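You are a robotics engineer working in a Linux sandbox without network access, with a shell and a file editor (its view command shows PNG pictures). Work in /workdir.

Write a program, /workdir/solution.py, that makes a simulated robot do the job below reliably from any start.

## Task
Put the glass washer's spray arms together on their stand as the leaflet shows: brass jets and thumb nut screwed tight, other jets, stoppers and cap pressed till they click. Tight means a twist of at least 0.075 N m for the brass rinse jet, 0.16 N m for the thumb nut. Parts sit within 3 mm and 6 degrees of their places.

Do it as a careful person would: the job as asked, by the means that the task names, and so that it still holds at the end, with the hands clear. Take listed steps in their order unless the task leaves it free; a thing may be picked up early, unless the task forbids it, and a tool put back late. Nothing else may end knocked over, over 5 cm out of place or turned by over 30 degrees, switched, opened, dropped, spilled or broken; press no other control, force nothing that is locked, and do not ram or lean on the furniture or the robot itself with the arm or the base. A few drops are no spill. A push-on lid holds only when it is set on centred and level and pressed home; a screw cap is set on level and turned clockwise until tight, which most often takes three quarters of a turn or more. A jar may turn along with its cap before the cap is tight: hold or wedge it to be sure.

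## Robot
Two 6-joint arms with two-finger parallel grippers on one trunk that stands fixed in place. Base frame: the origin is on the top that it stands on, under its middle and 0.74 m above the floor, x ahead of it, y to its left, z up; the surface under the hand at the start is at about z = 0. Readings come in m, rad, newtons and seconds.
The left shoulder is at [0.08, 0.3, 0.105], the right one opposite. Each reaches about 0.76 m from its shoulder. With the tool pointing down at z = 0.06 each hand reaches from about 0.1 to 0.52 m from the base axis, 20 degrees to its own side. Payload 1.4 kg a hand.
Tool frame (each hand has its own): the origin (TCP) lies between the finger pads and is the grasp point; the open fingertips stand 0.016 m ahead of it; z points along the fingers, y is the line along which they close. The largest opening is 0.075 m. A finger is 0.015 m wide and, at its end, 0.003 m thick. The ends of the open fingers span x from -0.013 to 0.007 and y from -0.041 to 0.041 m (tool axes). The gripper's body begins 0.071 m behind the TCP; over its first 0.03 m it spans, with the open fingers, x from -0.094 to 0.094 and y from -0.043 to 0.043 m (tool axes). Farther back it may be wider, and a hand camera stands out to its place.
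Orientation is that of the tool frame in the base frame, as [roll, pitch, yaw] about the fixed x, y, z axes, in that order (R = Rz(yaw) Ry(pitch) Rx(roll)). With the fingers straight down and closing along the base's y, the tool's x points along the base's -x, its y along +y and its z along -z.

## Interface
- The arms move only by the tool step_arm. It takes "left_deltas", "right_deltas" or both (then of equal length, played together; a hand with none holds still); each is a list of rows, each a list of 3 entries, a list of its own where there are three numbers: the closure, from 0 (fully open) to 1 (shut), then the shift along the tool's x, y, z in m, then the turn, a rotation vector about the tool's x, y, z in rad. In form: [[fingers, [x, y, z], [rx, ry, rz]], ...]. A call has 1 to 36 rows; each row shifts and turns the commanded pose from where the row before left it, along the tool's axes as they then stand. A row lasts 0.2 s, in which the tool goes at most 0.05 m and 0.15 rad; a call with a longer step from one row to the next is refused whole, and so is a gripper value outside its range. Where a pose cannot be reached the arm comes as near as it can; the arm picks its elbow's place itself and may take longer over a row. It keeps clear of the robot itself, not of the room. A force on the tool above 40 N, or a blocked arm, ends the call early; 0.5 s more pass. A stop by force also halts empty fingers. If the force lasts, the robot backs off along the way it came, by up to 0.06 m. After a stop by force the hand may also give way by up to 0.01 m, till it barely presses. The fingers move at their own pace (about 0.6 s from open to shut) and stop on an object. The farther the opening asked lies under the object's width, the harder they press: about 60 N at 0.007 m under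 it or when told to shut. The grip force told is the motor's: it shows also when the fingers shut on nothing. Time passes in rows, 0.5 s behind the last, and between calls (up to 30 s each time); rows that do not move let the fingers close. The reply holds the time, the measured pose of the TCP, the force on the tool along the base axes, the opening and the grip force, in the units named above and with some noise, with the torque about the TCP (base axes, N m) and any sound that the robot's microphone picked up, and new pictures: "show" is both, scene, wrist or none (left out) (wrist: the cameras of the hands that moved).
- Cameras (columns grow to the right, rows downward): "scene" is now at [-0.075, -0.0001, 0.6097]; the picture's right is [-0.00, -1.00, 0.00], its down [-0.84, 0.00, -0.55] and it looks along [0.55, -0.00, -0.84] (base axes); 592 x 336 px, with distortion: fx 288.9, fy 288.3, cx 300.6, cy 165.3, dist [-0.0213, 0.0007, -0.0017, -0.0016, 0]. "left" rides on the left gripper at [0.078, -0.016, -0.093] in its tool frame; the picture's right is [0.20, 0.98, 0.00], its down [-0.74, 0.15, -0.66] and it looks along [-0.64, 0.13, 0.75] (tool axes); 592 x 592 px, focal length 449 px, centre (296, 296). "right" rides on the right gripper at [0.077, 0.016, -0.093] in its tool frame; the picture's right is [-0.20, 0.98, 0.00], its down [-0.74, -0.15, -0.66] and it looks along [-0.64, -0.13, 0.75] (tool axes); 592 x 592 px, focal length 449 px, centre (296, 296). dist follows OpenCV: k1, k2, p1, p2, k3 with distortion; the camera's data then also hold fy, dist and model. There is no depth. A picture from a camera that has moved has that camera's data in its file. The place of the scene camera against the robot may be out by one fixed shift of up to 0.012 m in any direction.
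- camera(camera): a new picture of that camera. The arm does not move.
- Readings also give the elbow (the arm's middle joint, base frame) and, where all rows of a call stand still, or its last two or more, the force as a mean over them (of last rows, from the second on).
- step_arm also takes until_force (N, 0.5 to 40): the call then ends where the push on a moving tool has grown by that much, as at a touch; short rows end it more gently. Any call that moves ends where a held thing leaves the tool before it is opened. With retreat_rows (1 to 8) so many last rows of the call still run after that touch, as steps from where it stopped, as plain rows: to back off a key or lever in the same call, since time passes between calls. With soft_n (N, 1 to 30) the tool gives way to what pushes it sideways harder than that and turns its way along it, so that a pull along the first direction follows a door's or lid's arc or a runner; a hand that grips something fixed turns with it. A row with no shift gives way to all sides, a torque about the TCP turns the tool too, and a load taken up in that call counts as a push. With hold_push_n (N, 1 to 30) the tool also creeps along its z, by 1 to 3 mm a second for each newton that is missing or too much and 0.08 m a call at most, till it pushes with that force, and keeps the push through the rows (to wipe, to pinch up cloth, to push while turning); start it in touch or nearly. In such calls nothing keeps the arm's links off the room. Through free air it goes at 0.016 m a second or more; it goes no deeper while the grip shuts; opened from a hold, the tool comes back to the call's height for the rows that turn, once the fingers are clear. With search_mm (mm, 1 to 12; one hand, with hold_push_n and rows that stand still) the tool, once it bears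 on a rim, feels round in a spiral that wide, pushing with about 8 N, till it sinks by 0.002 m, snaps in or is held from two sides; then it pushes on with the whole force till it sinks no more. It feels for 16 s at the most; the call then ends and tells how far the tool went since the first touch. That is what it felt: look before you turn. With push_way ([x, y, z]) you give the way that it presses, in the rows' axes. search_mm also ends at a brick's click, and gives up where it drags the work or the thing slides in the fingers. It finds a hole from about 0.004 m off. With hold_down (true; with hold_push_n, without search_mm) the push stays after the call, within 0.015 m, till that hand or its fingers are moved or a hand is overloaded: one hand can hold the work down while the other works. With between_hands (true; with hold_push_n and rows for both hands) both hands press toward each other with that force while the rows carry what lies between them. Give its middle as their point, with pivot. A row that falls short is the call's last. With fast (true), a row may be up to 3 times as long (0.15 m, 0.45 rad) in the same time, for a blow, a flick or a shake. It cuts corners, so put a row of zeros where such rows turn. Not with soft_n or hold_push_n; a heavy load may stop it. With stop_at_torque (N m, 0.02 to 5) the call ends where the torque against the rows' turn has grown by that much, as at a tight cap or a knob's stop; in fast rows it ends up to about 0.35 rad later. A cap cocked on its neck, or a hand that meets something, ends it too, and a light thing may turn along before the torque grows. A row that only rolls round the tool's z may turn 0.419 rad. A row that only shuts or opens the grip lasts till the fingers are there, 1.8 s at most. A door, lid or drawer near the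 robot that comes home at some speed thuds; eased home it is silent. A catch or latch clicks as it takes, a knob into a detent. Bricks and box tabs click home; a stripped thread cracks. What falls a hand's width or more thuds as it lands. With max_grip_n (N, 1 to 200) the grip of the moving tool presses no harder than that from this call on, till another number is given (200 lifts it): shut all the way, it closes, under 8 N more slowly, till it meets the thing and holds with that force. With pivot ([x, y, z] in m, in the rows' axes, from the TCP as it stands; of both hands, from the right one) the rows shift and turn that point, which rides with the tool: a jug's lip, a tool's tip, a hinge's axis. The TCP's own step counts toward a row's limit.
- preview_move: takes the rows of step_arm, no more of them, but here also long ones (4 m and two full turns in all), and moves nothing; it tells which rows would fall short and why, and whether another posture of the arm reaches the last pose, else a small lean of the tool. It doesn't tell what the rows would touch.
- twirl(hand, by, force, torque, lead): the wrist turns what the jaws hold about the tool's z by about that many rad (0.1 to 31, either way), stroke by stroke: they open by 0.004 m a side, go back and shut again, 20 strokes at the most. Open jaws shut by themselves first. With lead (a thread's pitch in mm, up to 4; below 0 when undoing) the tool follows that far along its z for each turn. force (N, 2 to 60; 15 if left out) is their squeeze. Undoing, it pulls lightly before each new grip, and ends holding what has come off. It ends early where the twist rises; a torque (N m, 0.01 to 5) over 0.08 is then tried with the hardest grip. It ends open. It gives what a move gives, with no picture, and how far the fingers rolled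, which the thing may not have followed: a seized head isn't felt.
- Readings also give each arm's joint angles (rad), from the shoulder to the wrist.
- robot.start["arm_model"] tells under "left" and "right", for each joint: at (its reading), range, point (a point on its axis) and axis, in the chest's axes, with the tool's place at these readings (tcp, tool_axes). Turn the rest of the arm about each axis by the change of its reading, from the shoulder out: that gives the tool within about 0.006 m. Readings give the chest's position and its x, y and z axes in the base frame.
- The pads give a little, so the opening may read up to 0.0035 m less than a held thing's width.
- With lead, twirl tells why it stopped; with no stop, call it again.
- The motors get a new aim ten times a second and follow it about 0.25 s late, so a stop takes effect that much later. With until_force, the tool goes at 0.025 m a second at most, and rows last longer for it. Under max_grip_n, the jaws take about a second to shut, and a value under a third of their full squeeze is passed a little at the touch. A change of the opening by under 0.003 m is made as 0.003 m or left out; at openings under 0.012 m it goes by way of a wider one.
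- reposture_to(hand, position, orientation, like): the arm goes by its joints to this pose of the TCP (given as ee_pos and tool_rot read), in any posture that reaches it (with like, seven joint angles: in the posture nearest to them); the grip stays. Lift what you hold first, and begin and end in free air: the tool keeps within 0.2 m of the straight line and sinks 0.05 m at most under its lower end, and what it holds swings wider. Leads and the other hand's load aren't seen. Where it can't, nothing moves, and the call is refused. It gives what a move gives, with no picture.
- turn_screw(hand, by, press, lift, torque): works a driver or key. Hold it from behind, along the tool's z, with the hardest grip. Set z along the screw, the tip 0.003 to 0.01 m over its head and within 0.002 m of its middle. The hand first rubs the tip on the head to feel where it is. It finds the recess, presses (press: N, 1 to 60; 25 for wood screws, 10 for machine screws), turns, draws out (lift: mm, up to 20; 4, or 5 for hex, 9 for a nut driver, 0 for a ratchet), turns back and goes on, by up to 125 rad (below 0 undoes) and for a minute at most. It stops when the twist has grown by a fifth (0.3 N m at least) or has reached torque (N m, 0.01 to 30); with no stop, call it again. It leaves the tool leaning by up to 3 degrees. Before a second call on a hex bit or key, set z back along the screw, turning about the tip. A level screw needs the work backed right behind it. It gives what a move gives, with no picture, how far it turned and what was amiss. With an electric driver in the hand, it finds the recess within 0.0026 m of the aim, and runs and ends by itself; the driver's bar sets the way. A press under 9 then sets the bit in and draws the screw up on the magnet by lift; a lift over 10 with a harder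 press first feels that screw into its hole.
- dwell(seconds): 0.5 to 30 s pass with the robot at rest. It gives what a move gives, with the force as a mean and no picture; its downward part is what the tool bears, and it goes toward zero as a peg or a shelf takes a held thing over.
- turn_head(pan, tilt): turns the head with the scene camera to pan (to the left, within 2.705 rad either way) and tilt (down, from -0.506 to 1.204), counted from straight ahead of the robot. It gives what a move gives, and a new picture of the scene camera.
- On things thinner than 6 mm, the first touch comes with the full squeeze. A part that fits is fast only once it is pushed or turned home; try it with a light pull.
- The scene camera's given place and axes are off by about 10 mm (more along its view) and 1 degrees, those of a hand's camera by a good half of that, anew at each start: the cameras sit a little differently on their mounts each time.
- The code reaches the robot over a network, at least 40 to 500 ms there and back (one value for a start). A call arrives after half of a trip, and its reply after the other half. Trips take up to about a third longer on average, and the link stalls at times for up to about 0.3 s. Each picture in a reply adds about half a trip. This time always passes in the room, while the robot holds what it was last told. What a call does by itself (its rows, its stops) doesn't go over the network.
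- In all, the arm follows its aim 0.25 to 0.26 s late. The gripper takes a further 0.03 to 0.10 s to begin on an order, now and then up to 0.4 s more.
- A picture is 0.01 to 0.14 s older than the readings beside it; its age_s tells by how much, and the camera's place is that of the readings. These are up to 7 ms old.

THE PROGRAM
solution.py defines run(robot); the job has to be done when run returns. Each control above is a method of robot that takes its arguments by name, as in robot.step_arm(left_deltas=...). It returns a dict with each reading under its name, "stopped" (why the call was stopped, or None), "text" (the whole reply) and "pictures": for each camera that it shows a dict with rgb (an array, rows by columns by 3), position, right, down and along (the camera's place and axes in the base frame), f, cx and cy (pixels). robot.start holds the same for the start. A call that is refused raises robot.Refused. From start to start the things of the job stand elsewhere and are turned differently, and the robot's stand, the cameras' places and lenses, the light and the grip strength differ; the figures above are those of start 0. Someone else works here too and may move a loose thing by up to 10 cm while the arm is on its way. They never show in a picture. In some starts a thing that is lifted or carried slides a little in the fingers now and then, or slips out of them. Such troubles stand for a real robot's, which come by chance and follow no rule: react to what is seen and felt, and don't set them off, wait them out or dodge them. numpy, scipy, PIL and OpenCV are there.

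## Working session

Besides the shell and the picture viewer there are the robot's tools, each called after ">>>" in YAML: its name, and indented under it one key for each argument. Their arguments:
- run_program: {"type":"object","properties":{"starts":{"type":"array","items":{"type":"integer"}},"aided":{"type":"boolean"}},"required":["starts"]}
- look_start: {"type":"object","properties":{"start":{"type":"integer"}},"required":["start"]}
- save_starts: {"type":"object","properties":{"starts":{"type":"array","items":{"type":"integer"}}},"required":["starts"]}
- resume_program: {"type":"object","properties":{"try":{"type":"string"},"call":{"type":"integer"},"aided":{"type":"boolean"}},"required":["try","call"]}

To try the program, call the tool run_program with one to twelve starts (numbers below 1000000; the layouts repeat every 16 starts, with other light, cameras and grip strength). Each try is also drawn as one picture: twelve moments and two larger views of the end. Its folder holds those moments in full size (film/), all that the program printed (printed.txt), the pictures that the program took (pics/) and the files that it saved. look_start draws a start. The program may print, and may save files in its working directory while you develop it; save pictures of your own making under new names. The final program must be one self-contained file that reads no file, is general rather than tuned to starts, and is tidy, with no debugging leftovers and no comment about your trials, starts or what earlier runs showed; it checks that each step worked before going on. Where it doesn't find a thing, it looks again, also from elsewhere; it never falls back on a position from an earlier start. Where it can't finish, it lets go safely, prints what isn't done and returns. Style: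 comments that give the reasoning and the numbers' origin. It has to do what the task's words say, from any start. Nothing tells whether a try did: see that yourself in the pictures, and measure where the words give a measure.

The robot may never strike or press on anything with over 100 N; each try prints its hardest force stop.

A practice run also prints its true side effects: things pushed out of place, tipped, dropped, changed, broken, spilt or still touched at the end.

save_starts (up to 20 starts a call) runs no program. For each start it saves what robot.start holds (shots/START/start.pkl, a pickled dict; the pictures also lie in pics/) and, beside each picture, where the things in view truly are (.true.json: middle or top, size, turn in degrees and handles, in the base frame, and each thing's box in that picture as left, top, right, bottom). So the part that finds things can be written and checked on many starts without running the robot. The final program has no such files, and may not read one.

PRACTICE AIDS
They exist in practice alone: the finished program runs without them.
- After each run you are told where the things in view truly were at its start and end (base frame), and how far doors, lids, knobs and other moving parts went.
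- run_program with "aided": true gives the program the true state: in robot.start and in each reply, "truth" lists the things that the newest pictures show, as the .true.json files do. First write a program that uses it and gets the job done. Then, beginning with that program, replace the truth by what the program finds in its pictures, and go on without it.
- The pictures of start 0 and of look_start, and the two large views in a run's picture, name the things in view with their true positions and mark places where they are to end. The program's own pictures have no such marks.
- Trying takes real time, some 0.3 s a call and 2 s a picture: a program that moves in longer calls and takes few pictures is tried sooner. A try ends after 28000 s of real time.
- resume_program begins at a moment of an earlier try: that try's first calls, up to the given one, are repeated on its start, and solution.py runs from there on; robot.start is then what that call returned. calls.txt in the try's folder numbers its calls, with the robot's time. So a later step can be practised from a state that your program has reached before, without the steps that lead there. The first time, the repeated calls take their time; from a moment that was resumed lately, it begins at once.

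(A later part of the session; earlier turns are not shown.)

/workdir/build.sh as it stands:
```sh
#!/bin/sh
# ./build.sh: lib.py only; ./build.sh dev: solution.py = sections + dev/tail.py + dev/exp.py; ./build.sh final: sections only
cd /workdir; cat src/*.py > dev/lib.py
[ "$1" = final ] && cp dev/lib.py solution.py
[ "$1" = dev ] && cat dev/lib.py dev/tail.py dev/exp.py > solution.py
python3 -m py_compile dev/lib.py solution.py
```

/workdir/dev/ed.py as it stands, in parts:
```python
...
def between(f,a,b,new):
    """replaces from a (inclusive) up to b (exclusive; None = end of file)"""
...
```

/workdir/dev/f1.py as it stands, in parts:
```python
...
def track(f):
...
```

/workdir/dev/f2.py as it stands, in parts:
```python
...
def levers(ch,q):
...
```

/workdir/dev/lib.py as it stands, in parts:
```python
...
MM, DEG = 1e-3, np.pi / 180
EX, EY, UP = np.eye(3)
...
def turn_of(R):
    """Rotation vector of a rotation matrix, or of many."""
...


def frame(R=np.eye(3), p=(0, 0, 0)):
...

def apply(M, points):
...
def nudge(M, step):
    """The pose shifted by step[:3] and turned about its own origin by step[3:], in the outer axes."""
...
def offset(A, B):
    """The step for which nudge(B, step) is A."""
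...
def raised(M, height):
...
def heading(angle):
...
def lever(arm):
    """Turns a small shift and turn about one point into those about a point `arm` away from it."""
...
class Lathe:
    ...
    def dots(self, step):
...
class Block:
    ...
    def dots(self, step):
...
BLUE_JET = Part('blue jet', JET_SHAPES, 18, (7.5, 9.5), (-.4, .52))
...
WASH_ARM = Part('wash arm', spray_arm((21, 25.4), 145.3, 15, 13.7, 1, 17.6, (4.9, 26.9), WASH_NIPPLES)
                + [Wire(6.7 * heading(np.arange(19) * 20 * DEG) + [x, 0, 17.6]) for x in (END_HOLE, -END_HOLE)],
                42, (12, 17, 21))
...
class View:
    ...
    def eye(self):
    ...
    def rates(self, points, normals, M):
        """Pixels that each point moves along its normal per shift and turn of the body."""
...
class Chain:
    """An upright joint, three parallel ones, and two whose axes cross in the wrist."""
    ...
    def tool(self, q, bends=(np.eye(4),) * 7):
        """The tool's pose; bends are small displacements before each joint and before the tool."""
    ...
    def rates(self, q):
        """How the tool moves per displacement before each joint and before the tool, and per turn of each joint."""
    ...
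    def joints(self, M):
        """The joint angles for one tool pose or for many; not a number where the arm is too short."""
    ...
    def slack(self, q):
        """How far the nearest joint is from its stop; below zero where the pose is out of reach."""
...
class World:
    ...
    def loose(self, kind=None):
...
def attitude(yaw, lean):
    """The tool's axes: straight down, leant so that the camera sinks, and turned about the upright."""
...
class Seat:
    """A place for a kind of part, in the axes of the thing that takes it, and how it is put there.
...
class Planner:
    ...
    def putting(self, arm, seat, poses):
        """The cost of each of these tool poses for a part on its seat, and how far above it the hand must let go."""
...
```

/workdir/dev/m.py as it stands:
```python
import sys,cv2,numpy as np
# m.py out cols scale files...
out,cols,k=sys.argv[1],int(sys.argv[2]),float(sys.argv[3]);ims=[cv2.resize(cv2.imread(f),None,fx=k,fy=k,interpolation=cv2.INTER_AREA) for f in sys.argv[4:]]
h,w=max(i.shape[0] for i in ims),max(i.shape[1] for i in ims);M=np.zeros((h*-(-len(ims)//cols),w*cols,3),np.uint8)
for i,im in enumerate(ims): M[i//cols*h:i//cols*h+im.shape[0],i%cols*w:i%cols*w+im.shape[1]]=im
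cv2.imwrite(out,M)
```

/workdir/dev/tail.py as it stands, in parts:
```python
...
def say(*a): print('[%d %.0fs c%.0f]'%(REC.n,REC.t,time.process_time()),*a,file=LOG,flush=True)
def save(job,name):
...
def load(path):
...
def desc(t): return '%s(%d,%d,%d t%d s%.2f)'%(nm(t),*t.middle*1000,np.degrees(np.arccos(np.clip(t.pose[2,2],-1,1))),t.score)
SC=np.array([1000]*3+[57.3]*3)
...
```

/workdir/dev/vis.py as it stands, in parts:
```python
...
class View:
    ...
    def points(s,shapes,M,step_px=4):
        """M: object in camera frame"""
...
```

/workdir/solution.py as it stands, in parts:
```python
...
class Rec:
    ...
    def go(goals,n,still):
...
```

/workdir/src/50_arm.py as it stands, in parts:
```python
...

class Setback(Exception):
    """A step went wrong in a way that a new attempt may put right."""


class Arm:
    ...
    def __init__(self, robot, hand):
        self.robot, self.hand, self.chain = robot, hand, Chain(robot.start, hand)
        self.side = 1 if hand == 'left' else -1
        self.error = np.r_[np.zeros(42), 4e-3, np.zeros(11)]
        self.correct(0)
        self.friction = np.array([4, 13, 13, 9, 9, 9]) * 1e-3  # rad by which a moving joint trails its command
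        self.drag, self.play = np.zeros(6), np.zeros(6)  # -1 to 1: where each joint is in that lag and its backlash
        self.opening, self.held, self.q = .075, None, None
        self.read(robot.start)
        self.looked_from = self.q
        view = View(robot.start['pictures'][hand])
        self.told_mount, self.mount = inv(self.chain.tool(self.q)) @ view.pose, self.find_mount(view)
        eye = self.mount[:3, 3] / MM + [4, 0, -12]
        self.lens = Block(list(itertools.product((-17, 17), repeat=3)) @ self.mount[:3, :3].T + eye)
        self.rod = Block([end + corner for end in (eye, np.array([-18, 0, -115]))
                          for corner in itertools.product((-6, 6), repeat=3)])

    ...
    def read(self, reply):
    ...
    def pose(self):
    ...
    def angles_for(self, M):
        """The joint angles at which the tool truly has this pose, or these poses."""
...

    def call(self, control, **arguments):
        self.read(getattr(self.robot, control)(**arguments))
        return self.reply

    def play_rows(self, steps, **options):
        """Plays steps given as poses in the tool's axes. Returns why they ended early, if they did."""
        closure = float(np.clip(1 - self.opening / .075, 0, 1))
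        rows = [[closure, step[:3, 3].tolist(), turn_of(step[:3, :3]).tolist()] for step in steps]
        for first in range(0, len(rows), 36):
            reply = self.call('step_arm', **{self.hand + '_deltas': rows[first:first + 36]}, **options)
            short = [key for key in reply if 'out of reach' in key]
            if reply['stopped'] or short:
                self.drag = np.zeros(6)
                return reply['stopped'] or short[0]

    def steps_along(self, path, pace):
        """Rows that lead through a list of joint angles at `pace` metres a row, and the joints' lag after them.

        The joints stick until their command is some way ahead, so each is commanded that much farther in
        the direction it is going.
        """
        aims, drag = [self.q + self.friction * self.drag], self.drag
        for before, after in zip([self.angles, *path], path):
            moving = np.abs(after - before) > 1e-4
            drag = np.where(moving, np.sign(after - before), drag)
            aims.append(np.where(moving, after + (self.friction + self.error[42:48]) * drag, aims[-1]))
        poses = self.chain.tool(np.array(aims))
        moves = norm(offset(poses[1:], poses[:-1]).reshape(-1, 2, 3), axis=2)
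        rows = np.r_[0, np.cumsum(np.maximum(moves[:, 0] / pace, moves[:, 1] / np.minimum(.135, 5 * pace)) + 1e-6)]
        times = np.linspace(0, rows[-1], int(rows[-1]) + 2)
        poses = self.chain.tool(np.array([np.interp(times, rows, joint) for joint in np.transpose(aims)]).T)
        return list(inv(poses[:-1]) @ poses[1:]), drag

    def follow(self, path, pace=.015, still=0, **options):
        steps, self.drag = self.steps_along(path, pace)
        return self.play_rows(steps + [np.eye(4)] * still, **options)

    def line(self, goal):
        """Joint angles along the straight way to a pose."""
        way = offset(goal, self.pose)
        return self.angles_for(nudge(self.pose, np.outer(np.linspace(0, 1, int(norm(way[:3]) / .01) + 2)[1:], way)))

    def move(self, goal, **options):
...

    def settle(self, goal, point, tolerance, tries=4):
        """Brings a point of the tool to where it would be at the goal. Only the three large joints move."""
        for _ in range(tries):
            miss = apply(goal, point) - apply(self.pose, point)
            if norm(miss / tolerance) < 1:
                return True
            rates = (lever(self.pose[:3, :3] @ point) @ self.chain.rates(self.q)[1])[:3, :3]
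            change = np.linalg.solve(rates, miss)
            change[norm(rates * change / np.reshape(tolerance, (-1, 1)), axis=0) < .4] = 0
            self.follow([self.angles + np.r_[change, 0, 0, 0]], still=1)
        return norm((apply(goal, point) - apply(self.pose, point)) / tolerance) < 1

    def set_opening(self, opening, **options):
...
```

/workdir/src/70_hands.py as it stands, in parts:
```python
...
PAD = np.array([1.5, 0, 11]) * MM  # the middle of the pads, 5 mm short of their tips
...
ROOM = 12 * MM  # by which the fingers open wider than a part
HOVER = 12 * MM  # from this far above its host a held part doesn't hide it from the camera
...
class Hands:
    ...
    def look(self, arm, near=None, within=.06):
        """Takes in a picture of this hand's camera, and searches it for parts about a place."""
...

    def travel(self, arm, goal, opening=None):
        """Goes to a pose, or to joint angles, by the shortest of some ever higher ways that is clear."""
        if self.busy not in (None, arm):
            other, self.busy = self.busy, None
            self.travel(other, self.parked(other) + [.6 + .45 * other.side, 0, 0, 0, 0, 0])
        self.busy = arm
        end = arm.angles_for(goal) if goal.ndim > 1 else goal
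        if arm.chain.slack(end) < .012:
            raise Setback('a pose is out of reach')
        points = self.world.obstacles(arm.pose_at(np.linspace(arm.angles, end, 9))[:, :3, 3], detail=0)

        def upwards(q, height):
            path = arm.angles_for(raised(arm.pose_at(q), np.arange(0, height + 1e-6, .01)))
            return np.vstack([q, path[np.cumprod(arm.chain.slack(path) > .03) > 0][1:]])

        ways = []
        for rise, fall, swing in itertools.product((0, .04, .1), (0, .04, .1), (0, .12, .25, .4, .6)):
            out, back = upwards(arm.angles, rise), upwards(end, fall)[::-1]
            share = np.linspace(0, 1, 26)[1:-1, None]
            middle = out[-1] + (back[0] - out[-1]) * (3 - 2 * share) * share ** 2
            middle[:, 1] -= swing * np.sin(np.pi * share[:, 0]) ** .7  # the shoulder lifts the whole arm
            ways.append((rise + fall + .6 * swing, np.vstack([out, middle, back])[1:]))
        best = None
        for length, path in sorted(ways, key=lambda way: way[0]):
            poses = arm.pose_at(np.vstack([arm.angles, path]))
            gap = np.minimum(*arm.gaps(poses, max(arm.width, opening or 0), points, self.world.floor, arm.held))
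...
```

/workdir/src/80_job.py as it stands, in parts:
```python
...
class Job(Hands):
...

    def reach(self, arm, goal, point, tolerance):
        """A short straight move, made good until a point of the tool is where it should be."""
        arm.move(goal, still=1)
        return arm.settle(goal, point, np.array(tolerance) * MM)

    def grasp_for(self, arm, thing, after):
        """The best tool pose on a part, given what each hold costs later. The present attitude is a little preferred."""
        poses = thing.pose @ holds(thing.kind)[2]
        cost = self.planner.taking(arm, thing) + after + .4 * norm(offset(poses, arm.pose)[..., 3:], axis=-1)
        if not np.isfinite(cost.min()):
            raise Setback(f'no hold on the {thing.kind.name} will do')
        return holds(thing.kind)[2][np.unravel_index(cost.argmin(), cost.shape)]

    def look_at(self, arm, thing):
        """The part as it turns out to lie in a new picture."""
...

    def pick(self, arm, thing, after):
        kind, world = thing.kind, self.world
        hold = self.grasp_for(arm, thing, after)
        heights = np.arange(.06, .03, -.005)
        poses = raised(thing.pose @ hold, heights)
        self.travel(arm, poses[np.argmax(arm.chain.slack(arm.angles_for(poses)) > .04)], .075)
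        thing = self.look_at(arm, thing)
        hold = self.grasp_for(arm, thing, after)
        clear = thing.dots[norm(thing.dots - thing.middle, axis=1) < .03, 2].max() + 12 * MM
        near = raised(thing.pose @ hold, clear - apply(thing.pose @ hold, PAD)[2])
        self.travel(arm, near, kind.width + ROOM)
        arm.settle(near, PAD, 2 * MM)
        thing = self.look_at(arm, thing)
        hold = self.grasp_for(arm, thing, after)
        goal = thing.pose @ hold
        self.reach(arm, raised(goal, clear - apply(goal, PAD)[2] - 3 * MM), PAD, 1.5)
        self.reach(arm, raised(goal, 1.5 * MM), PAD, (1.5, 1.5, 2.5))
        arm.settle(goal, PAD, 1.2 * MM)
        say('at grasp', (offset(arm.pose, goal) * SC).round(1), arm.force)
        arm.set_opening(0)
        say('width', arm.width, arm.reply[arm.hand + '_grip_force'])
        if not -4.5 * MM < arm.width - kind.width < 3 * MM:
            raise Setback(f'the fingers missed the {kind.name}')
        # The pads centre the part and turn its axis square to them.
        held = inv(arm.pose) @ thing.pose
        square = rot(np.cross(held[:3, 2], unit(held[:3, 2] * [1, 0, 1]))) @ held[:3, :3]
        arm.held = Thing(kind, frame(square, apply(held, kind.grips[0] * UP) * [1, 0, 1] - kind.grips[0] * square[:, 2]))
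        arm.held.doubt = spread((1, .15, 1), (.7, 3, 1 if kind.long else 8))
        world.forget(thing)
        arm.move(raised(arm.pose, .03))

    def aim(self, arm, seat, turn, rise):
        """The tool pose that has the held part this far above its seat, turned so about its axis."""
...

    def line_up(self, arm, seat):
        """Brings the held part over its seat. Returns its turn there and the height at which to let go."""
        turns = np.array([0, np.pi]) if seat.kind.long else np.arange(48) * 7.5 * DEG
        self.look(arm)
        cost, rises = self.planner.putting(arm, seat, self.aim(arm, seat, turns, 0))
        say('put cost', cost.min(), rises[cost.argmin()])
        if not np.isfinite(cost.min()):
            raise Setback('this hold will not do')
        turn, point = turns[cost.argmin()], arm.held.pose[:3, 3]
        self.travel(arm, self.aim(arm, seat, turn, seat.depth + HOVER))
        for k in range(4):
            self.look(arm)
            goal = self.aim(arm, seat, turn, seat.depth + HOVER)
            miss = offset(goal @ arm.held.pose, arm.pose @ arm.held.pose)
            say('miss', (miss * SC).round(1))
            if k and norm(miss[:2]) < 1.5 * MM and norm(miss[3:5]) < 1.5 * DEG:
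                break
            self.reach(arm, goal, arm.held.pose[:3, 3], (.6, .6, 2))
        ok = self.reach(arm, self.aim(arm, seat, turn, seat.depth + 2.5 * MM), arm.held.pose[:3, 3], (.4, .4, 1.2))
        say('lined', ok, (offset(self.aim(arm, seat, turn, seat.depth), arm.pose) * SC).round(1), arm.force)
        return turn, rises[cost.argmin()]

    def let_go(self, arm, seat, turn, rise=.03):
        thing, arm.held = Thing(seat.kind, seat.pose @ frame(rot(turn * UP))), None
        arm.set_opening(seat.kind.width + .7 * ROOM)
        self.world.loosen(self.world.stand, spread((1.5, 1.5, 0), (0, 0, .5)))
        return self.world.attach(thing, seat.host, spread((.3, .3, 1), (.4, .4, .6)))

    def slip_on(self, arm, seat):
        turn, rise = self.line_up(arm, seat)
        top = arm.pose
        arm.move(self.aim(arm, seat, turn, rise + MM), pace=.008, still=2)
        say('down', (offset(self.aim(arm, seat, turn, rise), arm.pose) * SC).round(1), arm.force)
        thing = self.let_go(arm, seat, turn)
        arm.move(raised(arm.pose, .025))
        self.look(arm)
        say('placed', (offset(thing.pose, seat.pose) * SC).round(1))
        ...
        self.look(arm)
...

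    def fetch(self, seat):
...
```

```bash
cd /workdir && cat > tmp/p.py <<'E'
import sys;sys.path.insert(0,'dev');from ed import *
f='src/50_arm.py'
sub(f,'''class Setback(''','''# A moving joint trails its command by a fixed angle (rad; the shoulder by more, the more it bears) and by a time (s).
FRICTION = np.array([5.5, 4.5, 12, 10.5, 10, 10]) * 1e-3
LAG = np.array([0, .16, .16, .3, .3, .3])
ROW = .2


class Setback(''')
sub(f,'''        self.friction = np.array([4, 13, 13, 9, 9, 9]) * 1e-3  # rad by which a moving joint trails its command
        self.drag, self.play = np.zeros(6), np.zeros(6)  # -1 to 1: where each joint is in that lag and its backlash
''','''        self.play = np.zeros(6)  # -1 to 1: where each joint is in its backlash
''')
sub(f,'''        self.looked_from = self.q
''','''        self.command, self.trust, self.looked_from = self.q, .5, self.q
''')
between(f,'    def call(self','    def line(self','''    def call(self, control, **arguments):
        self.read(getattr(self.robot, control)(**arguments))
        return self.reply

    def lose_command(self):
        """After a call that led the hand by feel, the commanded pose is known only to be near the measured one."""
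        self.command, self.trust = self.q, 0

    def play_rows(self, steps, **options):
        """Plays steps given as poses in the tool's axes. Returns why they ended early, if they did."""
        closure = float(np.clip(1 - self.opening / .075, 0, 1))
        rows = [[closure, step[:3, 3].tolist(), turn_of(step[:3, :3]).tolist()] for step in steps]
        for first in range(0, len(rows), 36):
            reply = self.call('step_arm', **{self.hand + '_deltas': rows[first:first + 36]}, **options)
            short = [key for key in reply if 'out of reach' in key]
            if reply['stopped'] or short:
                self.lose_command()
                return reply['stopped'] or short[0]

    def friction(self, q):
        """The shoulder's share grows by 0.045 rad for each metre that the wrist stands out."""
        wrist = apply(self.chain.tool(q) @ inv(self.chain.rest), self.chain.wrist[None])[..., 0, :]
        return FRICTION + np.multiply.outer(norm((wrist - self.chain.points[1])[..., :2], axis=-1), [0, .045, 0, 0, 0, 0])

    def timed(self, path, pace):
        """The joint angles row by row along a list of them: `pace` metres a row, and less at both ends."""
        path = np.vstack([self.angles, path])
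        poses = self.chain.tool(path)
        moves = norm(offset(poses[1:], poses[:-1]).reshape(-1, 2, 3), axis=2)
        rows = np.r_[0, np.cumsum(np.maximum(moves[:, 0] / pace, moves[:, 1] / np.minimum(.12, 5 * pace)) + 1e-6)]
        count = int(rows[-1] + min(2, 3 * rows[-1])) + 1
        speed = np.minimum(np.minimum(np.arange(count), np.arange(count)[::-1]) + .5, 2)
        times = np.r_[0, np.cumsum(speed)] / speed.sum() * rows[-1]
        return np.array([np.interp(times, rows, joint) for joint in path.T]).T

    def follow(self, path, pace=.015, still=1, **options):
        """Goes through a list of joint angles in free air. Each joint's command leads by as much as it trails."""
        q = self.timed(path, pace)
        steps, moving = np.diff(q, axis=0), np.ptp(q, axis=0) > 1e-3
        ways = [np.sign(steps[np.abs(steps).cumsum(0).__gt__(1e-3).argmax(0), range(6)])]
        for step in steps:
            ways.append(np.where(np.abs(step) > 3e-4, np.sign(step), ways[-1]))
        aims = q + (self.friction(q) + self.error[42:48]) * ways
        aims[1:-1] += LAG * (steps[1:] + steps[:-1]) / (2 * ROW)
        aims = np.vstack([self.command, np.where(moving, aims, self.command)[len(steps) == 1:]])
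        aims[1:] = np.clip(aims[1:], *(self.chain.range + [.004, -.004]).T)
        poses, rows = self.chain.tool(aims), []
        for before, after in zip(poses, poses[1:]):
            way = offset(after, before)
            parts = nudge(before, np.outer(np.linspace(0, 1, int(max(norm(way[:3]) / .049, norm(way[3:]) / .148)) + 2), way))
            rows += list(inv(parts[:-1]) @ parts[1:])
        self.command = aims[-1]
        trouble = self.play_rows(rows + [np.eye(4)] * still, **options)
        if not trouble:
            # Where the joints came to rest tells where their commands truly stand, give or take 0.003 rad.
            told = self.q + self.friction(self.q) * ways[-1]
            self.command = np.where(moving, told + self.trust * (self.command - told), self.command)
            self.trust = .5
        return trouble

''')
sub(f,"steps[np.abs(steps).cumsum(0).__gt__(1e-3).argmax(0), range(6)]","steps[np.argmax(np.abs(steps).cumsum(0) > 1e-3, 0), range(6)]")
sub(f,"            self.follow([self.angles + np.r_[change, 0, 0, 0]], still=1)","            self.follow([self.angles + np.r_[change, 0, 0, 0]])")
E
python3 tmp/p.py; cd dev; python3 - <<'E'
from f2 import *
s,L=pickle.load(open('../runs/013_start0/log.pkl','rb'));ch=Chain(s,'left')
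for r,z,lean in (.15,.05,0),(.22,.15,.15),(.3,.05,0),(.36,.19,.4),(.44,.2,.6),(.5,.05,0),(.55,.05,.5):
    q=ch.joints(frame(attitude(0.,lean),ch.points[0]*[1,1,0]+r*heading(0.)+z*UP));w=apply(ch.tool(q)@inv(ch.rest),ch.wrist)-ch.points[1]
    print(r,z,lean,levers(ch,q[None])[0,1]*19,norm(w[:2]),q)
E
```

```text
0.15 0.05 0 4.315185233173989 0.17397339940060647 [ 0.   -0.26  2.35  1.05  1.57  0.  ]
0.22 0.15 0.15 6.386468165539344 0.21862880981461263 [ 0.   -0.16  1.86  1.29  1.57  0.  ]
0.3 0.05 0 12.842359561865992 0.32397335202166344 [ 0.    0.31  1.77  1.07  1.57 -0.  ]
0.36 0.19 0.4 11.607752026890836 0.3157438688946996 [ 0.    0.16  1.4   1.18  1.57 -0.  ]
0.44 0.2 0.6 13.951592332346799 0.36239562433998423 [ 0.    0.3   1.25  0.99  1.57 -0.  ]
0.5 0.05 0 nan nan [ 0.    0.69   nan   nan  1.57 -0.  ]
0.55 0.05 0.5 21.124098416518407 0.48886422024448306 [ 0.    0.87  0.92  0.86  1.57 -0.  ]
```

```bash
cd /workdir && cat > tmp/p.py <<'E'
import sys;sys.path.insert(0,'dev');from ed import *
f='src/50_arm.py'
sub(f,'[5.5, 4.5, 12,','[5.5, 0, 12,')
sub(f,'''The shoulder's share grows by 0.045 rad for each metre''','''The shoulder's share is 0.052 rad for each metre''')
sub(f,'[0, .045, 0, 0, 0, 0]','[0, .052, 0, 0, 0, 0]')
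between(f,'    def line(self','    def settle(','''    def move(self, *goals, **options):
        """Goes straight to each of these poses in turn."""
        poses = []
        for before, goal in zip([self.pose, *goals], goals):
            way = offset(goal, before)
            poses.append(nudge(before, np.outer(np.linspace(0, 1, int(norm(way[:3]) / .008) + 2)[1:], way)))
        path = self.angles_for(np.vstack(poses))
        if self.chain.slack(path).min() < .012:
            raise Setback('a pose is out of reach')
        trouble = self.follow(path, **options)
        if trouble:
            raise Setback(trouble)

''')
f='src/70_hands.py'
sub(f,'def travel(self, arm, goal, opening=None):','def travel(self, arm, goal, opening=None, lift=0):')
sub(f,'out, back = upwards(arm.angles, rise)','out, back = upwards(arm.angles, rise + lift)')
f='src/80_job.py'
between(f,'    def reach(','    def grasp_for','')
between(f,'    def pick(','        arm.set_opening(0)','''    def pick(self, arm, thing, after):
        kind, world = thing.kind, self.world

        def over(height):
            """The grasp, raised till the pads are that far above the part."""
            top = thing.dots[norm(thing.dots - thing.middle, axis=1) < .03, 2].max()
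            return raised(thing.pose @ hold, top + height - apply(thing.pose @ hold, PAD)[2])

        hold = self.grasp_for(arm, thing, after)
        for height in .03, .022, .022:
            self.travel(arm, over(height), kind.width + ROOM)
            say('arrived', (offset(arm.pose, over(height)) * SC).round(1))
            thing = self.look_at(arm, thing)
            hold = self.grasp_for(arm, thing, after)
            miss = offset(over(height), arm.pose)
            if norm(miss[:2]) < 10 * MM and norm(miss[3:]) < .3:
                break
        goal = thing.pose @ hold
        arm.move(over(.013), raised(goal, .5 * MM), pace=.01)
        say('at grasp', (offset(arm.pose, goal) * SC).round(1), arm.force)
        arm.settle(goal, PAD, 2 * MM)
        say('at grasp', (offset(arm.pose, goal) * SC).round(1), arm.force)
''')
sub(f,'''        arm.move(raised(arm.pose, .03))
''','')
between(f,'    def line_up(','    def let_go','''    def line_up(self, arm, seat, tolerance):
        """Brings the held part just over its seat. Returns its turn there and the height at which to let go."""
        turns = np.array([0, np.pi]) if seat.kind.long else np.arange(48) * 7.5 * DEG
        cost, rises = self.planner.putting(arm, seat, self.aim(arm, seat, turns, 0))
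        say('put cost', cost.min(), rises[cost.argmin()])
        if not np.isfinite(cost.min()):
            raise Setback('this hold will not do')
        turn, rise = turns[cost.argmin()], seat.depth + 3 * MM
        self.travel(arm, self.aim(arm, seat, turn, seat.depth + HOVER), lift=.025)
        say('arrived', (offset(arm.pose, self.aim(arm, seat, turn, seat.depth + HOVER)) * SC).round(1))
        self.look(arm)
        arm.move(self.aim(arm, seat, turn, rise), pace=.006)
        for _ in range(4):
            say('moved', (offset(arm.pose, self.aim(arm, seat, turn, rise)) * SC).round(1))
            ok = arm.settle(self.aim(arm, seat, turn, rise), arm.held.pose[:3, 3], np.array([.7, .7, 2]) * tolerance)
            self.look(arm)
            miss = offset(self.aim(arm, seat, turn, rise) @ arm.held.pose, arm.pose @ arm.held.pose)
            say('miss', ok, (miss * SC).round(1))
            if norm(miss[:2]) < tolerance:
                break
        return turn, rises[cost.argmin()]

''')
sub(f,'turn, rise = self.line_up(arm, seat)','turn, rise = self.line_up(arm, seat, 1.3 * MM)')
E
python3 tmp/p.py; cat > dev/exp.py <<'E'
def short(r): return r['text'][:900]
def experiment(robot):
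    job=load('/workdir/runs/012_start0/ck_84_wash.pkl');w=job.world
    for a in job.arms: a.lose_command()
    wash=[t for t in w.built if t.kind is WASH_ARM][0]
    say(*[desc(t) for t in w.loose()])
    for n,(kind,x) in enumerate([(BLUE_JET,52.3),(BLUE_JET,78.5)]):
        seat=Seat(kind,'press',wash,(x,0,17.9),9);arm=job.fetch(seat);turn,rise=job.line_up(arm,seat,1*MM);save(job,'lined%d'%n)
        way=(arm.pose[:3,:3].T@-UP).tolist();p0=arm.pose
        if n==0: arm.play_rows([np.eye(4)]*8,hold_push_n=15,push_way=way)
        else: arm.play_rows([np.eye(4)]*8,hold_push_n=15,push_way=way,search_mm=3)
        say(arm.reply['text']);say('went',(offset(arm.pose,p0)*SC).round(1),'to seat',(offset(arm.pose,job.aim(arm,seat,turn,0))*SC).round(1),arm.force);arm.lose_command()
        arm.play_rows([np.eye(4)]*3);say('still',(offset(arm.pose,p0)*SC).round(1),arm.force)
        job.look(arm);t=job.let_go(arm,seat,turn);say('open',(offset(arm.pose,p0)*SC).round(1),arm.force)
        arm.move(raised(arm.pose,.03));say('up',(offset(arm.pose,p0)*SC).round(1));job.look(arm);say('placed',(offset(t.pose,seat.pose)*SC).round(1));save(job,'jet%d'%n)
E
./build.sh dev
```

```text
(no output)
```

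>>> resume_program:
  try: "012_start0"
  call: 84

```text
start 0: the program ran to its end; ended at 148 s after 0 calls; force stops 0; side effects: none; picture: runs/014_start0/film.png
truly, at the start (base frame, m): spray arm stand middle [0.325, -0.105, 0.074], turned -90.0 degrees; bearing ring middle [0.277, 0.379, 0.013], turned -76.0 degrees; bearing ring middle [0.333, 0.191, 0.013], turned 28.0 degrees; bearing ring middle [0.369, 0.134, 0.013], turned 164.0 degrees; spacer sleeve middle [0.447, 0.262, 0.019], turned -85.0 degrees; wash arm middle [0.325, 0.335, 0.032], turned 0.0 degrees; rinse arm middle [0.268, 0.22, 0.021], turned 103.0 degrees; drive jet middle [0.314, -0.539, 0.009], turned 84.0 degrees; wash jet middle [0.423, -0.502, 0.017], turned 110.0 degrees; wash jet middle [0.459, -0.37, 0.017], turned -27.0 degrees; wash jet middle [0.253, -0.375, 0.017], turned 70.0 degrees; wash jet middle [0.267, -0.321, 0.017], turned 116.0 degrees; drive jet middle [0.272, -0.451, 0.017], turned -96.0 degrees; end stopper middle [0.364, -0.47, 0.019], turned -178.0 degrees; end stopper middle [0.428, -0.424, 0.019], turned 156.0 degrees; brass rinse jet middle [0.269, -0.41, 0.017], turned -9.0 degrees
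truly, at the end (base frame, m): spray arm stand middle [0.325, -0.105, 0.074], turned -90.0 degrees; bearing ring middle [0.277, 0.379, 0.013], turned -76.0 degrees; bearing ring middle [0.333, 0.191, 0.013], turned 28.0 degrees; spacer sleeve middle [0.447, 0.262, 0.019], turned -85.0 degrees; wash arm middle [0.325, -0.104, 0.053], turned -90.0 degrees; rinse arm middle [0.268, 0.22, 0.021], turned 103.0 degrees; drive jet middle [0.314, -0.539, 0.009], turned 84.0 degrees; wash jet middle [0.423, -0.502, 0.017], turned 110.0 degrees; wash jet middle [0.459, -0.37, 0.017], turned -27.0 degrees; wash jet middle [0.253, -0.375, 0.017], turned 70.0 degrees; wash jet middle [0.267, -0.321, 0.017], turned 116.0 degrees; drive jet middle [0.272, -0.451, 0.017], turned -96.0 degrees; end stopper middle [0.364, -0.47, 0.019], turned -178.0 degrees; end stopper middle [0.428, -0.424, 0.019], turned 156.0 degrees; brass rinse jet middle [0.269, -0.41, 0.017], turned -9.0 degrees; brass rinse jet middle [0.303, -0.341, 0.017], turned -180.0 degrees
Traceback (most recent call last):
  File "solution.py", line 1294, in travel
    trouble = arm.follow(path, np.clip(1.6 * np.minimum(gap[1:], gap[:-1]), .014, .044))
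  File "solution.py", line 760, in follow
    aims = q + (self.friction(q) + self.error[42:48]) * ways
                ~~~~~~~~~~~~~^^^
TypeError: 'numpy.ndarray' object is not callable
```

```bash
cd /workdir && sed -i 's/for a in job.arms: a.lose_command()/for a in job.arms: a.lose_command();del a.friction/' dev/exp.py && ./build.sh dev
```

```text
(no output)
```

>>> resume_program:
  try: "012_start0"
  call: 84

```text
start 0: the program ran to its end; ended at 241 s after 40 calls; force stops 0; side effects: wa jet1 is still touched; picture: runs/015_start0/film.png
truly, at the start (base frame, m): spray arm stand middle [0.325, -0.105, 0.074], turned -90.0 degrees; bearing ring middle [0.277, 0.379, 0.013], turned -76.0 degrees; bearing ring middle [0.333, 0.191, 0.013], turned 28.0 degrees; bearing ring middle [0.369, 0.134, 0.013], turned 164.0 degrees; spacer sleeve middle [0.447, 0.262, 0.019], turned -85.0 degrees; wash arm middle [0.325, 0.335, 0.032], turned 0.0 degrees; rinse arm middle [0.268, 0.22, 0.021], turned 103.0 degrees; drive jet middle [0.314, -0.539, 0.009], turned 84.0 degrees; wash jet middle [0.423, -0.502, 0.017], turned 110.0 degrees; wash jet middle [0.459, -0.37, 0.017], turned -27.0 degrees; wash jet middle [0.253, -0.375, 0.017], turned 70.0 degrees; wash jet middle [0.267, -0.321, 0.017], turned 116.0 degrees; drive jet middle [0.272, -0.451, 0.017], turned -96.0 degrees; end stopper middle [0.364, -0.47, 0.019], turned -178.0 degrees; end stopper middle [0.428, -0.424, 0.019], turned 156.0 degrees; brass rinse jet middle [0.269, -0.41, 0.017], turned -9.0 degrees
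truly, at the end (base frame, m): spray arm stand middle [0.325, -0.105, 0.074], turned -90.0 degrees; bearing ring middle [0.277, 0.379, 0.013], turned -76.0 degrees; bearing ring middle [0.333, 0.191, 0.013], turned 28.0 degrees; spacer sleeve middle [0.447, 0.262, 0.019], turned -85.0 degrees; wash arm middle [0.324, -0.105, 0.053], turned -90.0 degrees; rinse arm middle [0.268, 0.22, 0.021], turned 103.0 degrees; drive jet middle [0.314, -0.539, 0.009], turned 84.0 degrees; wash jet middle [0.322, -0.183, 0.068], turned 84.0 degrees; wash jet middle [0.324, -0.157, 0.067], turned -50.0 degrees; wash jet middle [0.253, -0.375, 0.017], turned 70.0 degrees; wash jet middle [0.267, -0.321, 0.017], turned 116.0 degrees; drive jet middle [0.272, -0.451, 0.017], turned -95.0 degrees; end stopper middle [0.364, -0.47, 0.019], turned -178.0 degrees; end stopper middle [0.428, -0.424, 0.019], turned 156.0 degrees; brass rinse jet middle [0.269, -0.41, 0.017], turned -9.0 degrees; brass rinse jet middle [0.303, -0.341, 0.017], turned -180.0 degrees
```

```bash
cd /workdir && cut -c1-700 runs/015_start0/log.txt
```

```text
[84 0s c1] rinse arm(263,221,20 t1 s0.36) blue jet(255,-316,16 t0 s0.00) brass jet(289,-336,16 t0 s0.00) brass jet(308,-407,16 t0 s0.00) ring(329,191,12 t0 s0.00) stopper(415,-422,18 t0 s0.00) blue jet(444,-367,16 t0 s0.00) orange jet(258,-445,16 t0 s0.00) blue jet(238,-369,16 t0 s0.00) brass jet(256,-514,16 t0 s0.00) stopper(351,-465,18 t0 s0.00) blue jet(406,-495,16 t0 s0.00) brass jet(253,-402,16 t0 s0.00) red cap(376,-274,16 t0 s0.00) orange jet(300,-534,8 t0 s0.00) ring(276,381,12 t0 s0.00) sleeve(446,261,18 t0 s0.00) stopper(160,-374,10 t0 s0.00)
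[84 0s c4] plan blue jet(444,-367,16 t0 s0.00) right press
[86 160s c5] arrived [ -0.6 -11.4  -0.7  -3.4  -0.5   0.5]
[87 160s c6] look r d=[-1.7  2.9  0.2  0.1  0.1 -0. ] JET_B:0.25
[88 163s c6] at grasp [-1.5  1.2  1.5  0.8 -0.   0. ] [1.2 0.4 0.5]
[90 165s c6] at grasp [ 1.  -1.   0.6  0.8 -0.2 -0.1] [1.2 0.5 1.2]
[91 166s c6] width 0.0167 59.5
[91 166s c6] put cost 0.2510433564242154 0.0
[92 170s c6] arrived [-6.1 -4.  -0.9 -0.3  0.3 -0.4]
[93 170s c7] look r d=[-1.2  0.2 -0.6  0.1  0.1 -0.2] STAND:0.64 wash :0.52 JET_B:0.41 HELD 0.64 p[ 2.9 -0.1 20.9] ax[ 0.01 -0.   -1.  ]
[94 174s c8] moved [-3.1 -2.4  0.5 -0.1  0.3  1.1]
[99 178s c8] look r d=[-0.4 -0.2 -0.1 -0.1  0.   0. ] STAND:0.64 wash :0.59 JET_B:0.43 HELD 0.31 p[ 3.1 -0.1 20.8] ax[ 0. -0. -1.]
[99 178s c9] miss True [-0.5  0.1  0.2  0.1 -0.4 -1.8]
[100 182s c9] time: 181.9
left_ee_pos: [0.4119, 0.2984, 0.251]
left_tool_rot: [3.121, 0.515, 3.126]
left_wrist_force: [2.2, 0.5, 1.8]
left_mean force: [1.74, -0.25, 1.55]
left_torque: [-0.03, 0.05, 0.0]
left_width: 0.0509
left_grip_force: 0.0
left_joint angles: [0.016, 0.101, 0.0, 1.239, 1.285, 1.592, -0.002]
left_elbow: [0.1069, 0.299, 0.3679]
right_ee_pos: [0.3262, -0.1551, 0.0788]
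right_tool_rot: [3.088, -0.024, 1.836]
right_wrist_force: [-0.4, -1.5, 15.5]
right_mean force: [0.16, -0.41, 9.67]
right_torque: [-0.1, 0.15, -0.01]
right_width: 0.0163
right_grip_force: 60.1
right_joint angles: [0.344, 0.061, 0.0, 1.953, 1.073, 1.552, 1.651]
right_elbow: [0.094, -0.2882, 0.3689]
right joints allow a turn about the tool's z of: [0.349, -3.84]
chest position: [-0.0, 0.0002, 0.1049]
chest axes: [[1.0, 0.0, 0.0002], [0.0, 1.0, -0.0001], [-0.0002, 0.0001, 1.0]]
head pan, tilt: [-0.002, 0.88]
[100 182s c9] went [ -1.2   0.3 -11.9   0.9   0.1   0.1] to seat [-0.4  0.4 -0.1  0.8  0.6  1.9] [-0.4 -1.5 15.5]
[101 183s c9] still [ -1.    0.7 -11.9   1.    0.2   0.1] [ 0.9 -0.7 14.9]
[102 183s c9] look r d=[ 0.  -0.1  0.2 -0.   0.  -0. ] STAND:0.61 wash :0.58 JET_B:0.43 HELD 0.19 p[ 3.1 -0.1 20.8] ax[ 0. -0. -1.]
[103 186s c10] open [ -0.1   0.4 -15.5   1.   -0.1  -0. ] [-0.5 -0.9 12.8]
[104 188s c10] up [-0.9 -1.7 -4.6  0.2  0.5 -0.1]
[105 188s c10] look r d=[-0.1 -0.2 -0.2 -0.  -0.   0. ] STAND:0.64 wash :0.55 JET_B:0.48
[105 188s c10] placed [-0.2 -0.1  1.2  0.   0.5 75. ]
[105 188s c12] plan blue jet(406,-495,16 t0 s0.00) right press
[106 195s c12] arrived [-0.1 -7.   0.6 -2.   0.2  0.6]
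[107 195s c14] look r d=[-0.8  1.4  0.1  0.2 -0.   0.2] JET_B:0.39
[108 199s c14] at grasp [ 1.5 -0.2  1.5 -0.3 -0.4 -0.8] [ 0.9 -0.1  1.4]
[109 200s c14] at grasp [ 0.5  0.3 -0.1 -0.1 -0.  -0.8] [-1.2  1.4  1.5]
[110 201s c14] width 0.0167 59.6
[110 201s c14] put cost 0.39584275569042493 0.0
[111 205s c14] arrived [ 0.8  3.6  0.8  0.3  0.5 -1.3]
[112 205s c15] look r d=[-1.3  0.6 -0.6  0.2 -0.  -0.1] wash :0.63 STAND:0.56 JET_B:0.46 HELD 0.62 p[ 1.5 -0.1 19.8] ax[ 0.   -0.01 -1.  ]
[113 209s c15] moved [ 1.1 -0.2  0.3 -0.7  0.   0.8]
[116 211s c16] look r d=[ 0.4 -0.4  0.3 -0.1 -0.   0. ] STAND:0.58 wash :0.62 JET_B:0.45 HELD 0.64 p[ 1.6 -0.1 19.6] ax[ 0.   -0.01 -1.  ]
[116 211s c17] miss True [-1.3  0.6 -0.3  0.7 -0.  -0.9]
[116 211s c17] moved [ 1.3 -0.4  0.4 -0.7  0.   0.9]
[118 214s c18] look r d=[-0.2  0.2  0.1  0.  -0.   0. ] STAND:0.53 wash :0.61 JET_B:0.48 HELD 0.63 p[ 1.7 -0.1 19.6] ax[-0. -0. -1.]
[118 214s c18] miss True [-0.3  0.5  0.2  0.7 -0.2 -1. ]
[119 234s c18] time: 233.8
left_ee_pos: [0.4117, 0.2986, 0.2513]
left_tool_rot: [3.119, 0.518, 3.126]
left_wrist_force: [1.1, 0.4, 1.1]
left_mean force: [0.98, -0.02, 0.84]
left_torque: [0.0, 0.05, 0.01]
left_width: 0.0509
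left_grip_force: 0.1
left_joint angles: [0.014, 0.098, 0.0, 1.243, 1.281, 1.593, 0.0]
left_elbow: [0.1058, 0.299, 0.3681]
right_ee_pos: [0.326, -0.1826, 0.0787]
right_tool_rot: [3.049, -0.032, 1.696]
right_wrist_force: [0.3, -0.6, 9.6]
right_mean force: [0.02, -0.7, 8.94]
right_torque: [-0.08, 0.12, 0.02]
right_width: 0.0167
right_grip_force: 60.3
right_joint angles: [0.253, -0.031, 0.0, 2.053, 1.026, 1.552, 1.702]
right_elbow: [0.0708, -0.2969, 0.3691]
right joints allow a turn about the tool's z of: [0.349, -4.014]
the right tool went since the first touch: [0.0, 0.0002, -0.0002]
chest position: [-0.0, 0.0002, 0.1049]
chest axes: [[1.0, 0.0, 0.0001], [0.0, 1.0, -0.0001], [-0.0001, 0.0001, 1.0]]
head pan, tilt: [-0.002, 0.88]
[119 234s c18] went [ -0.6  -0.2 -11.3   2.4  -2.1   0.9] to seat [-0.1 -0.4  0.4  1.7 -2.   1.9] [ 0.3 -0.6  9.6]
[120 235s c18] still [ -0.6  -0.3 -11.3   2.4  -2.1   0.9] [-0.6  0.8  9.2]
[121 235s c20] look r d=[0.  0.5 0.2 0.  0.  0.1] wash :0.56 STAND:0.51 JET_B:0.42 HELD 0.64 p[ 1.9 -0.1 19.4] ax[-0. -0. -1.]
[122 238s c20]   >> right hand out of reach, approached as far as the arm can row 1 (row 1: the arm can't take that pose from this posture; short by 0.0 m and 0.07 rad)
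[122 238s c20] open [-0.5  1.1 -9.3  2.8 -2.1  1. ] [-0.3 -0.1  0.1]
[123 241s c20] up [-7.6 -6.5  1.8  3.2 -1.9  0.8]
[124 241s c21] look r d=[-0.2  0.1 -0.2  0.1 -0.  -0. ] wash :0.61 STAND:0.61 JET_B:0.46
[124 241s c21] placed [-0.  -0.   0.   0.   0.4 82.5]
[124 241s c21] end
```

```bash
cd /workdir && cd runs/015_start0 && python3 ../../dev/m.py /workdir/tmp/m1.png 4 0.55 v087.jpg v093.jpg v099.jpg v102.jpg v105.jpg v118.jpg v121.jpg v124.jpg && ls /workdir/tmp/m1.png
```

```text
/workdir/tmp/m1.png
```

View /workdir/tmp/m1.png

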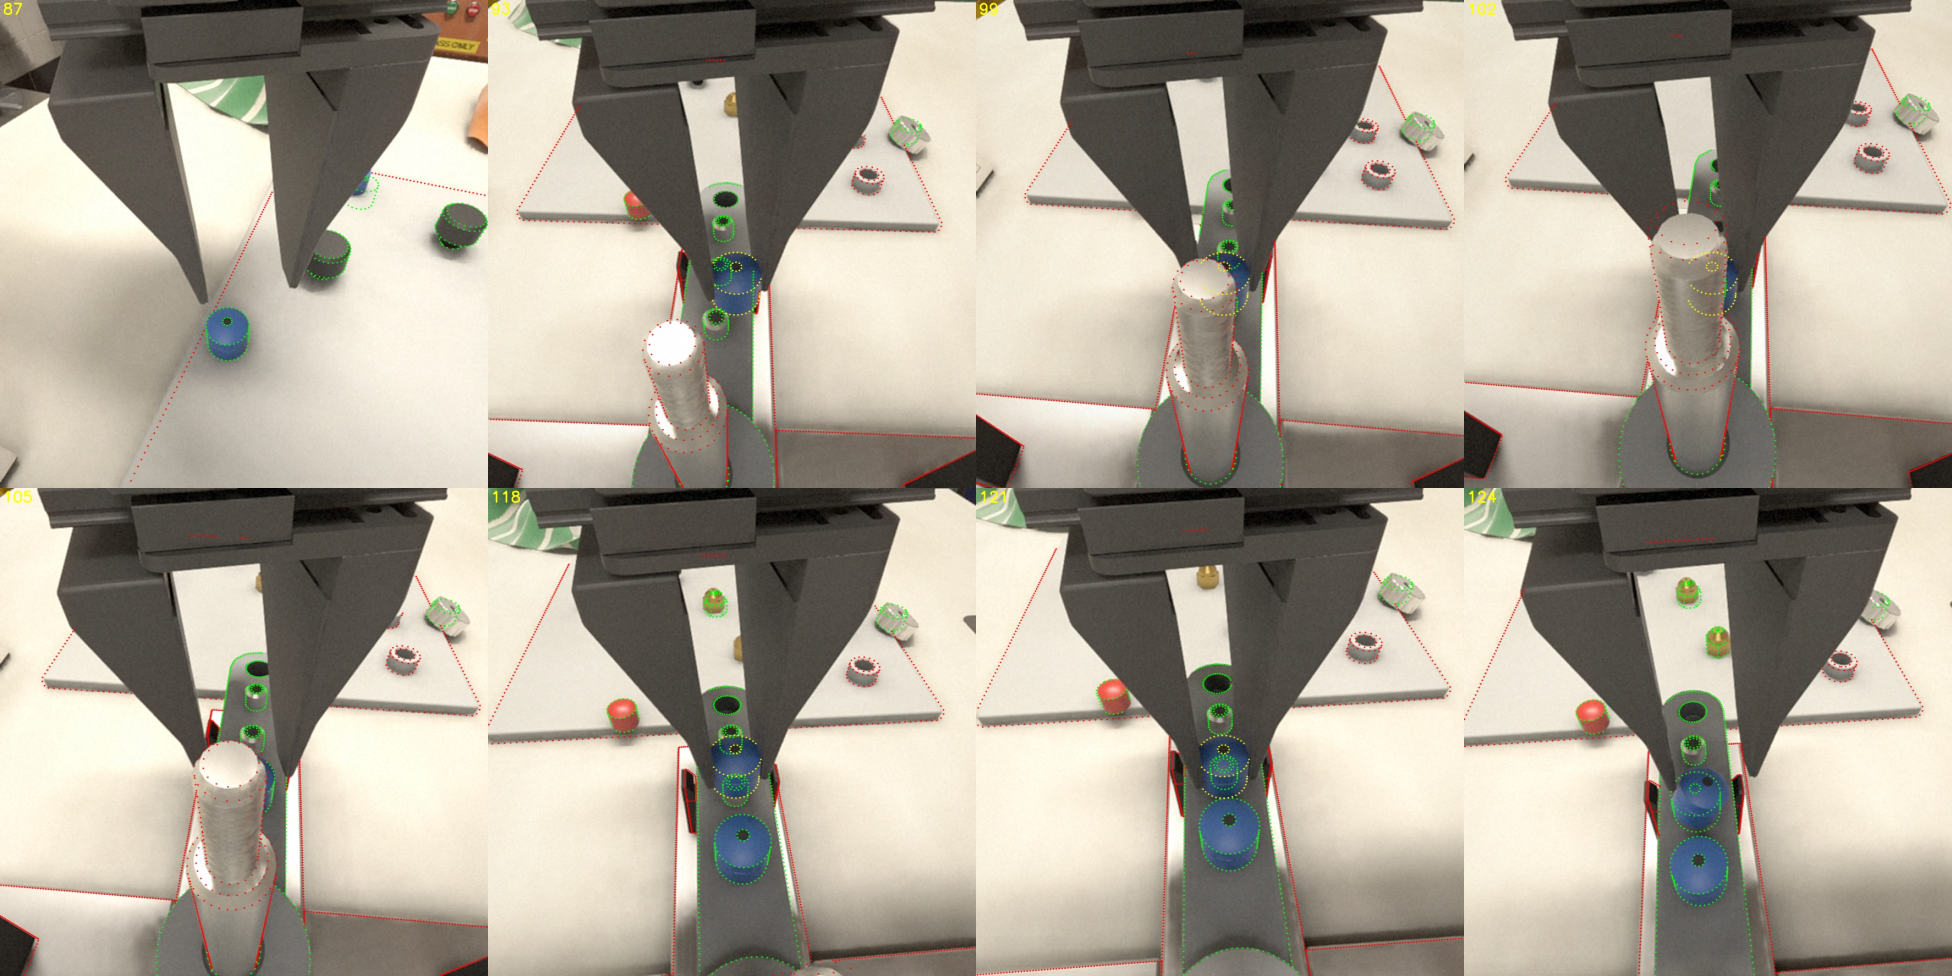

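```bash
cd /workdir && cat > dev/f8.py <<'E'
from f1 import *
E_,T_,S_=[],[],[]
for f in sys.argv[1:]:
  s,L=pickle.load(open(f+'/log.pkl','rb'))
  for h,o in track(f).items():
    ch=Chain(s,h);e=[];t=[]
    for n,(i,cs,q,q2,w) in enumerate(o):
        r=L[i-1][2];still=(np.abs(np.diff(cs,axis=0)).max(1)<1e-5).sum()
        if still<1 or i<3: continue
        J=ch.rates(q2)[1];t.append(J.T@np.r_[r[h+'_wrist_force'],r[h+'_torque']]);e.append(cs[-1]-q2)
    e=np.array(e);t=np.array(t);o=''
    for j in range(6):
        A=np.c_[e[:,j],np.ones(len(e))];p=np.linalg.lstsq(A,t[:,j],rcond=None)[0];o+=' | K%6.1f b%5.2f r%.2f'%(*p,(t[:,j]-A@p).std())
    print(h[0],o)
E
cd dev && python3 f8.py ../runs/013_start{0,1,2}
```

```text
l  | K -21.9 b 0.00 r0.21 | K  -0.4 b 0.19 r0.50 | K -55.2 b-0.10 r0.47 | K  -6.3 b 0.18 r0.60 | K  -6.4 b-0.02 r0.12 | K  -4.0 b 0.00 r0.04
r  | K -28.2 b-0.04 r0.19 | K   1.0 b-0.01 r0.48 | K -66.6 b-0.30 r0.49 | K  -6.0 b-0.09 r0.63 | K  -2.0 b 0.02 r0.11 | K  -3.9 b-0.00 r0.04
l  | K -27.5 b-0.05 r0.22 | K   3.5 b 0.05 r0.39 | K -63.5 b-0.07 r0.63 | K  -9.3 b-0.06 r0.62 | K  -4.6 b 0.02 r0.12 | K  -3.1 b-0.01 r0.04
r  | K -22.2 b 0.02 r0.18 | K  -5.2 b 0.24 r0.38 | K -61.8 b 0.04 r0.36 | K   3.6 b 0.28 r0.52 | K  -5.8 b-0.01 r0.10 | K  -4.0 b 0.01 r0.03
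l  | K -20.1 b-0.00 r0.16 | K  -0.1 b 0.11 r0.42 | K -48.9 b 0.01 r0.50 | K  -4.2 b 0.12 r0.49 | K  -3.0 b 0.04 r0.10 | K  -3.6 b-0.01 r0.04
r  | K -26.2 b-0.04 r0.17 | K  -5.7 b 0.11 r0.40 | K -47.4 b-0.12 r0.44 | K -12.7 b 0.07 r0.48 | K   1.4 b-0.02 r0.12 | K  -3.6 b-0.01 r0.04
```

```bash
cd /workdir && cat > dev/exp.py <<'E'
K=np.array([80,80,80,10,10,10.])
def goto(arm,c,n=2,still=2):
    P=arm.chain.tool(np.linspace(arm.command,c,n+1));arm.command=c;arm.play_rows(list(inv(P[:-1])@P[1:])+[np.eye(4)]*still)
def experiment(robot):
    job=load('/workdir/runs/015_start0/ck_99_lined0.pkl');w=job.world;arm=job.arms[0]
    wash=[t for t in w.built if t.kind is WASH_ARM][0];seat=Seat(BLUE_JET,'press',wash,(52.3,0,17.9),9)
    p0=arm.pose;arm.move(raised(p0,-.0105),pace=.005)
    def rep(n): say(n,'went',(offset(arm.pose,p0)*SC).round(1),'F',arm.reply.get('right_mean force'),arm.reply['right_torque'],'e',((arm.command-arm.q)*1000).round(0),arm.width)
    rep('down');c0=arm.command;p0=arm.pose
    J=(lever(arm.pose[:3,:3]@arm.held.pose[:3,3])@arm.chain.rates(arm.q)[1])[:3];say(J)
    for F in 3,6,9,12,15,18,21,24,27,30,33,15,5,0,-3,-6,0:
        goto(arm,c0+J.T@(-F*UP)/K);rep(F)
        if arm.reply['stopped']: break
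E
./build.sh dev
```

```text
(no output)
```

>>> resume_program:
  try: "015_start0"
  call: 99

```text
start 0: the program ran to its end; ended at 206 s after 18 calls; force stops 0; side effects: wa jet2 is still touched; picture: runs/016_start0/film.png
truly, at the start (base frame, m): spray arm stand middle [0.325, -0.105, 0.074], turned -90.0 degrees; bearing ring middle [0.277, 0.379, 0.013], turned -76.0 degrees; bearing ring middle [0.333, 0.191, 0.013], turned 28.0 degrees; bearing ring middle [0.369, 0.134, 0.013], turned 164.0 degrees; spacer sleeve middle [0.447, 0.262, 0.019], turned -85.0 degrees; wash arm middle [0.325, 0.335, 0.032], turned 0.0 degrees; rinse arm middle [0.268, 0.22, 0.021], turned 103.0 degrees; drive jet middle [0.314, -0.539, 0.009], turned 84.0 degrees; wash jet middle [0.423, -0.502, 0.017], turned 110.0 degrees; wash jet middle [0.459, -0.37, 0.017], turned -27.0 degrees; wash jet middle [0.253, -0.375, 0.017], turned 70.0 degrees; wash jet middle [0.267, -0.321, 0.017], turned 116.0 degrees; drive jet middle [0.272, -0.451, 0.017], turned -96.0 degrees; end stopper middle [0.364, -0.47, 0.019], turned -178.0 degrees; end stopper middle [0.428, -0.424, 0.019], turned 156.0 degrees; brass rinse jet middle [0.269, -0.41, 0.017], turned -9.0 degrees
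truly, at the end (base frame, m): spray arm stand middle [0.325, -0.105, 0.074], turned -90.0 degrees; bearing ring middle [0.277, 0.379, 0.013], turned -76.0 degrees; bearing ring middle [0.333, 0.191, 0.013], turned 28.0 degrees; spacer sleeve middle [0.447, 0.262, 0.019], turned -85.0 degrees; wash arm middle [0.325, -0.104, 0.053], turned -90.0 degrees; rinse arm middle [0.268, 0.22, 0.021], turned 103.0 degrees; drive jet middle [0.314, -0.539, 0.009], turned 84.0 degrees; wash jet middle [0.423, -0.502, 0.017], turned 110.0 degrees; wash jet middle [0.325, -0.156, 0.066], turned -42.0 degrees; wash jet middle [0.253, -0.375, 0.017], turned 70.0 degrees; wash jet middle [0.267, -0.321, 0.017], turned 116.0 degrees; drive jet middle [0.272, -0.451, 0.017], turned -95.0 degrees; end stopper middle [0.364, -0.47, 0.019], turned -178.0 degrees; end stopper middle [0.428, -0.424, 0.019], turned 156.0 degrees; brass rinse jet middle [0.269, -0.41, 0.017], turned -9.0 degrees; brass rinse jet middle [0.303, -0.341, 0.017], turned -180.0 degrees
```

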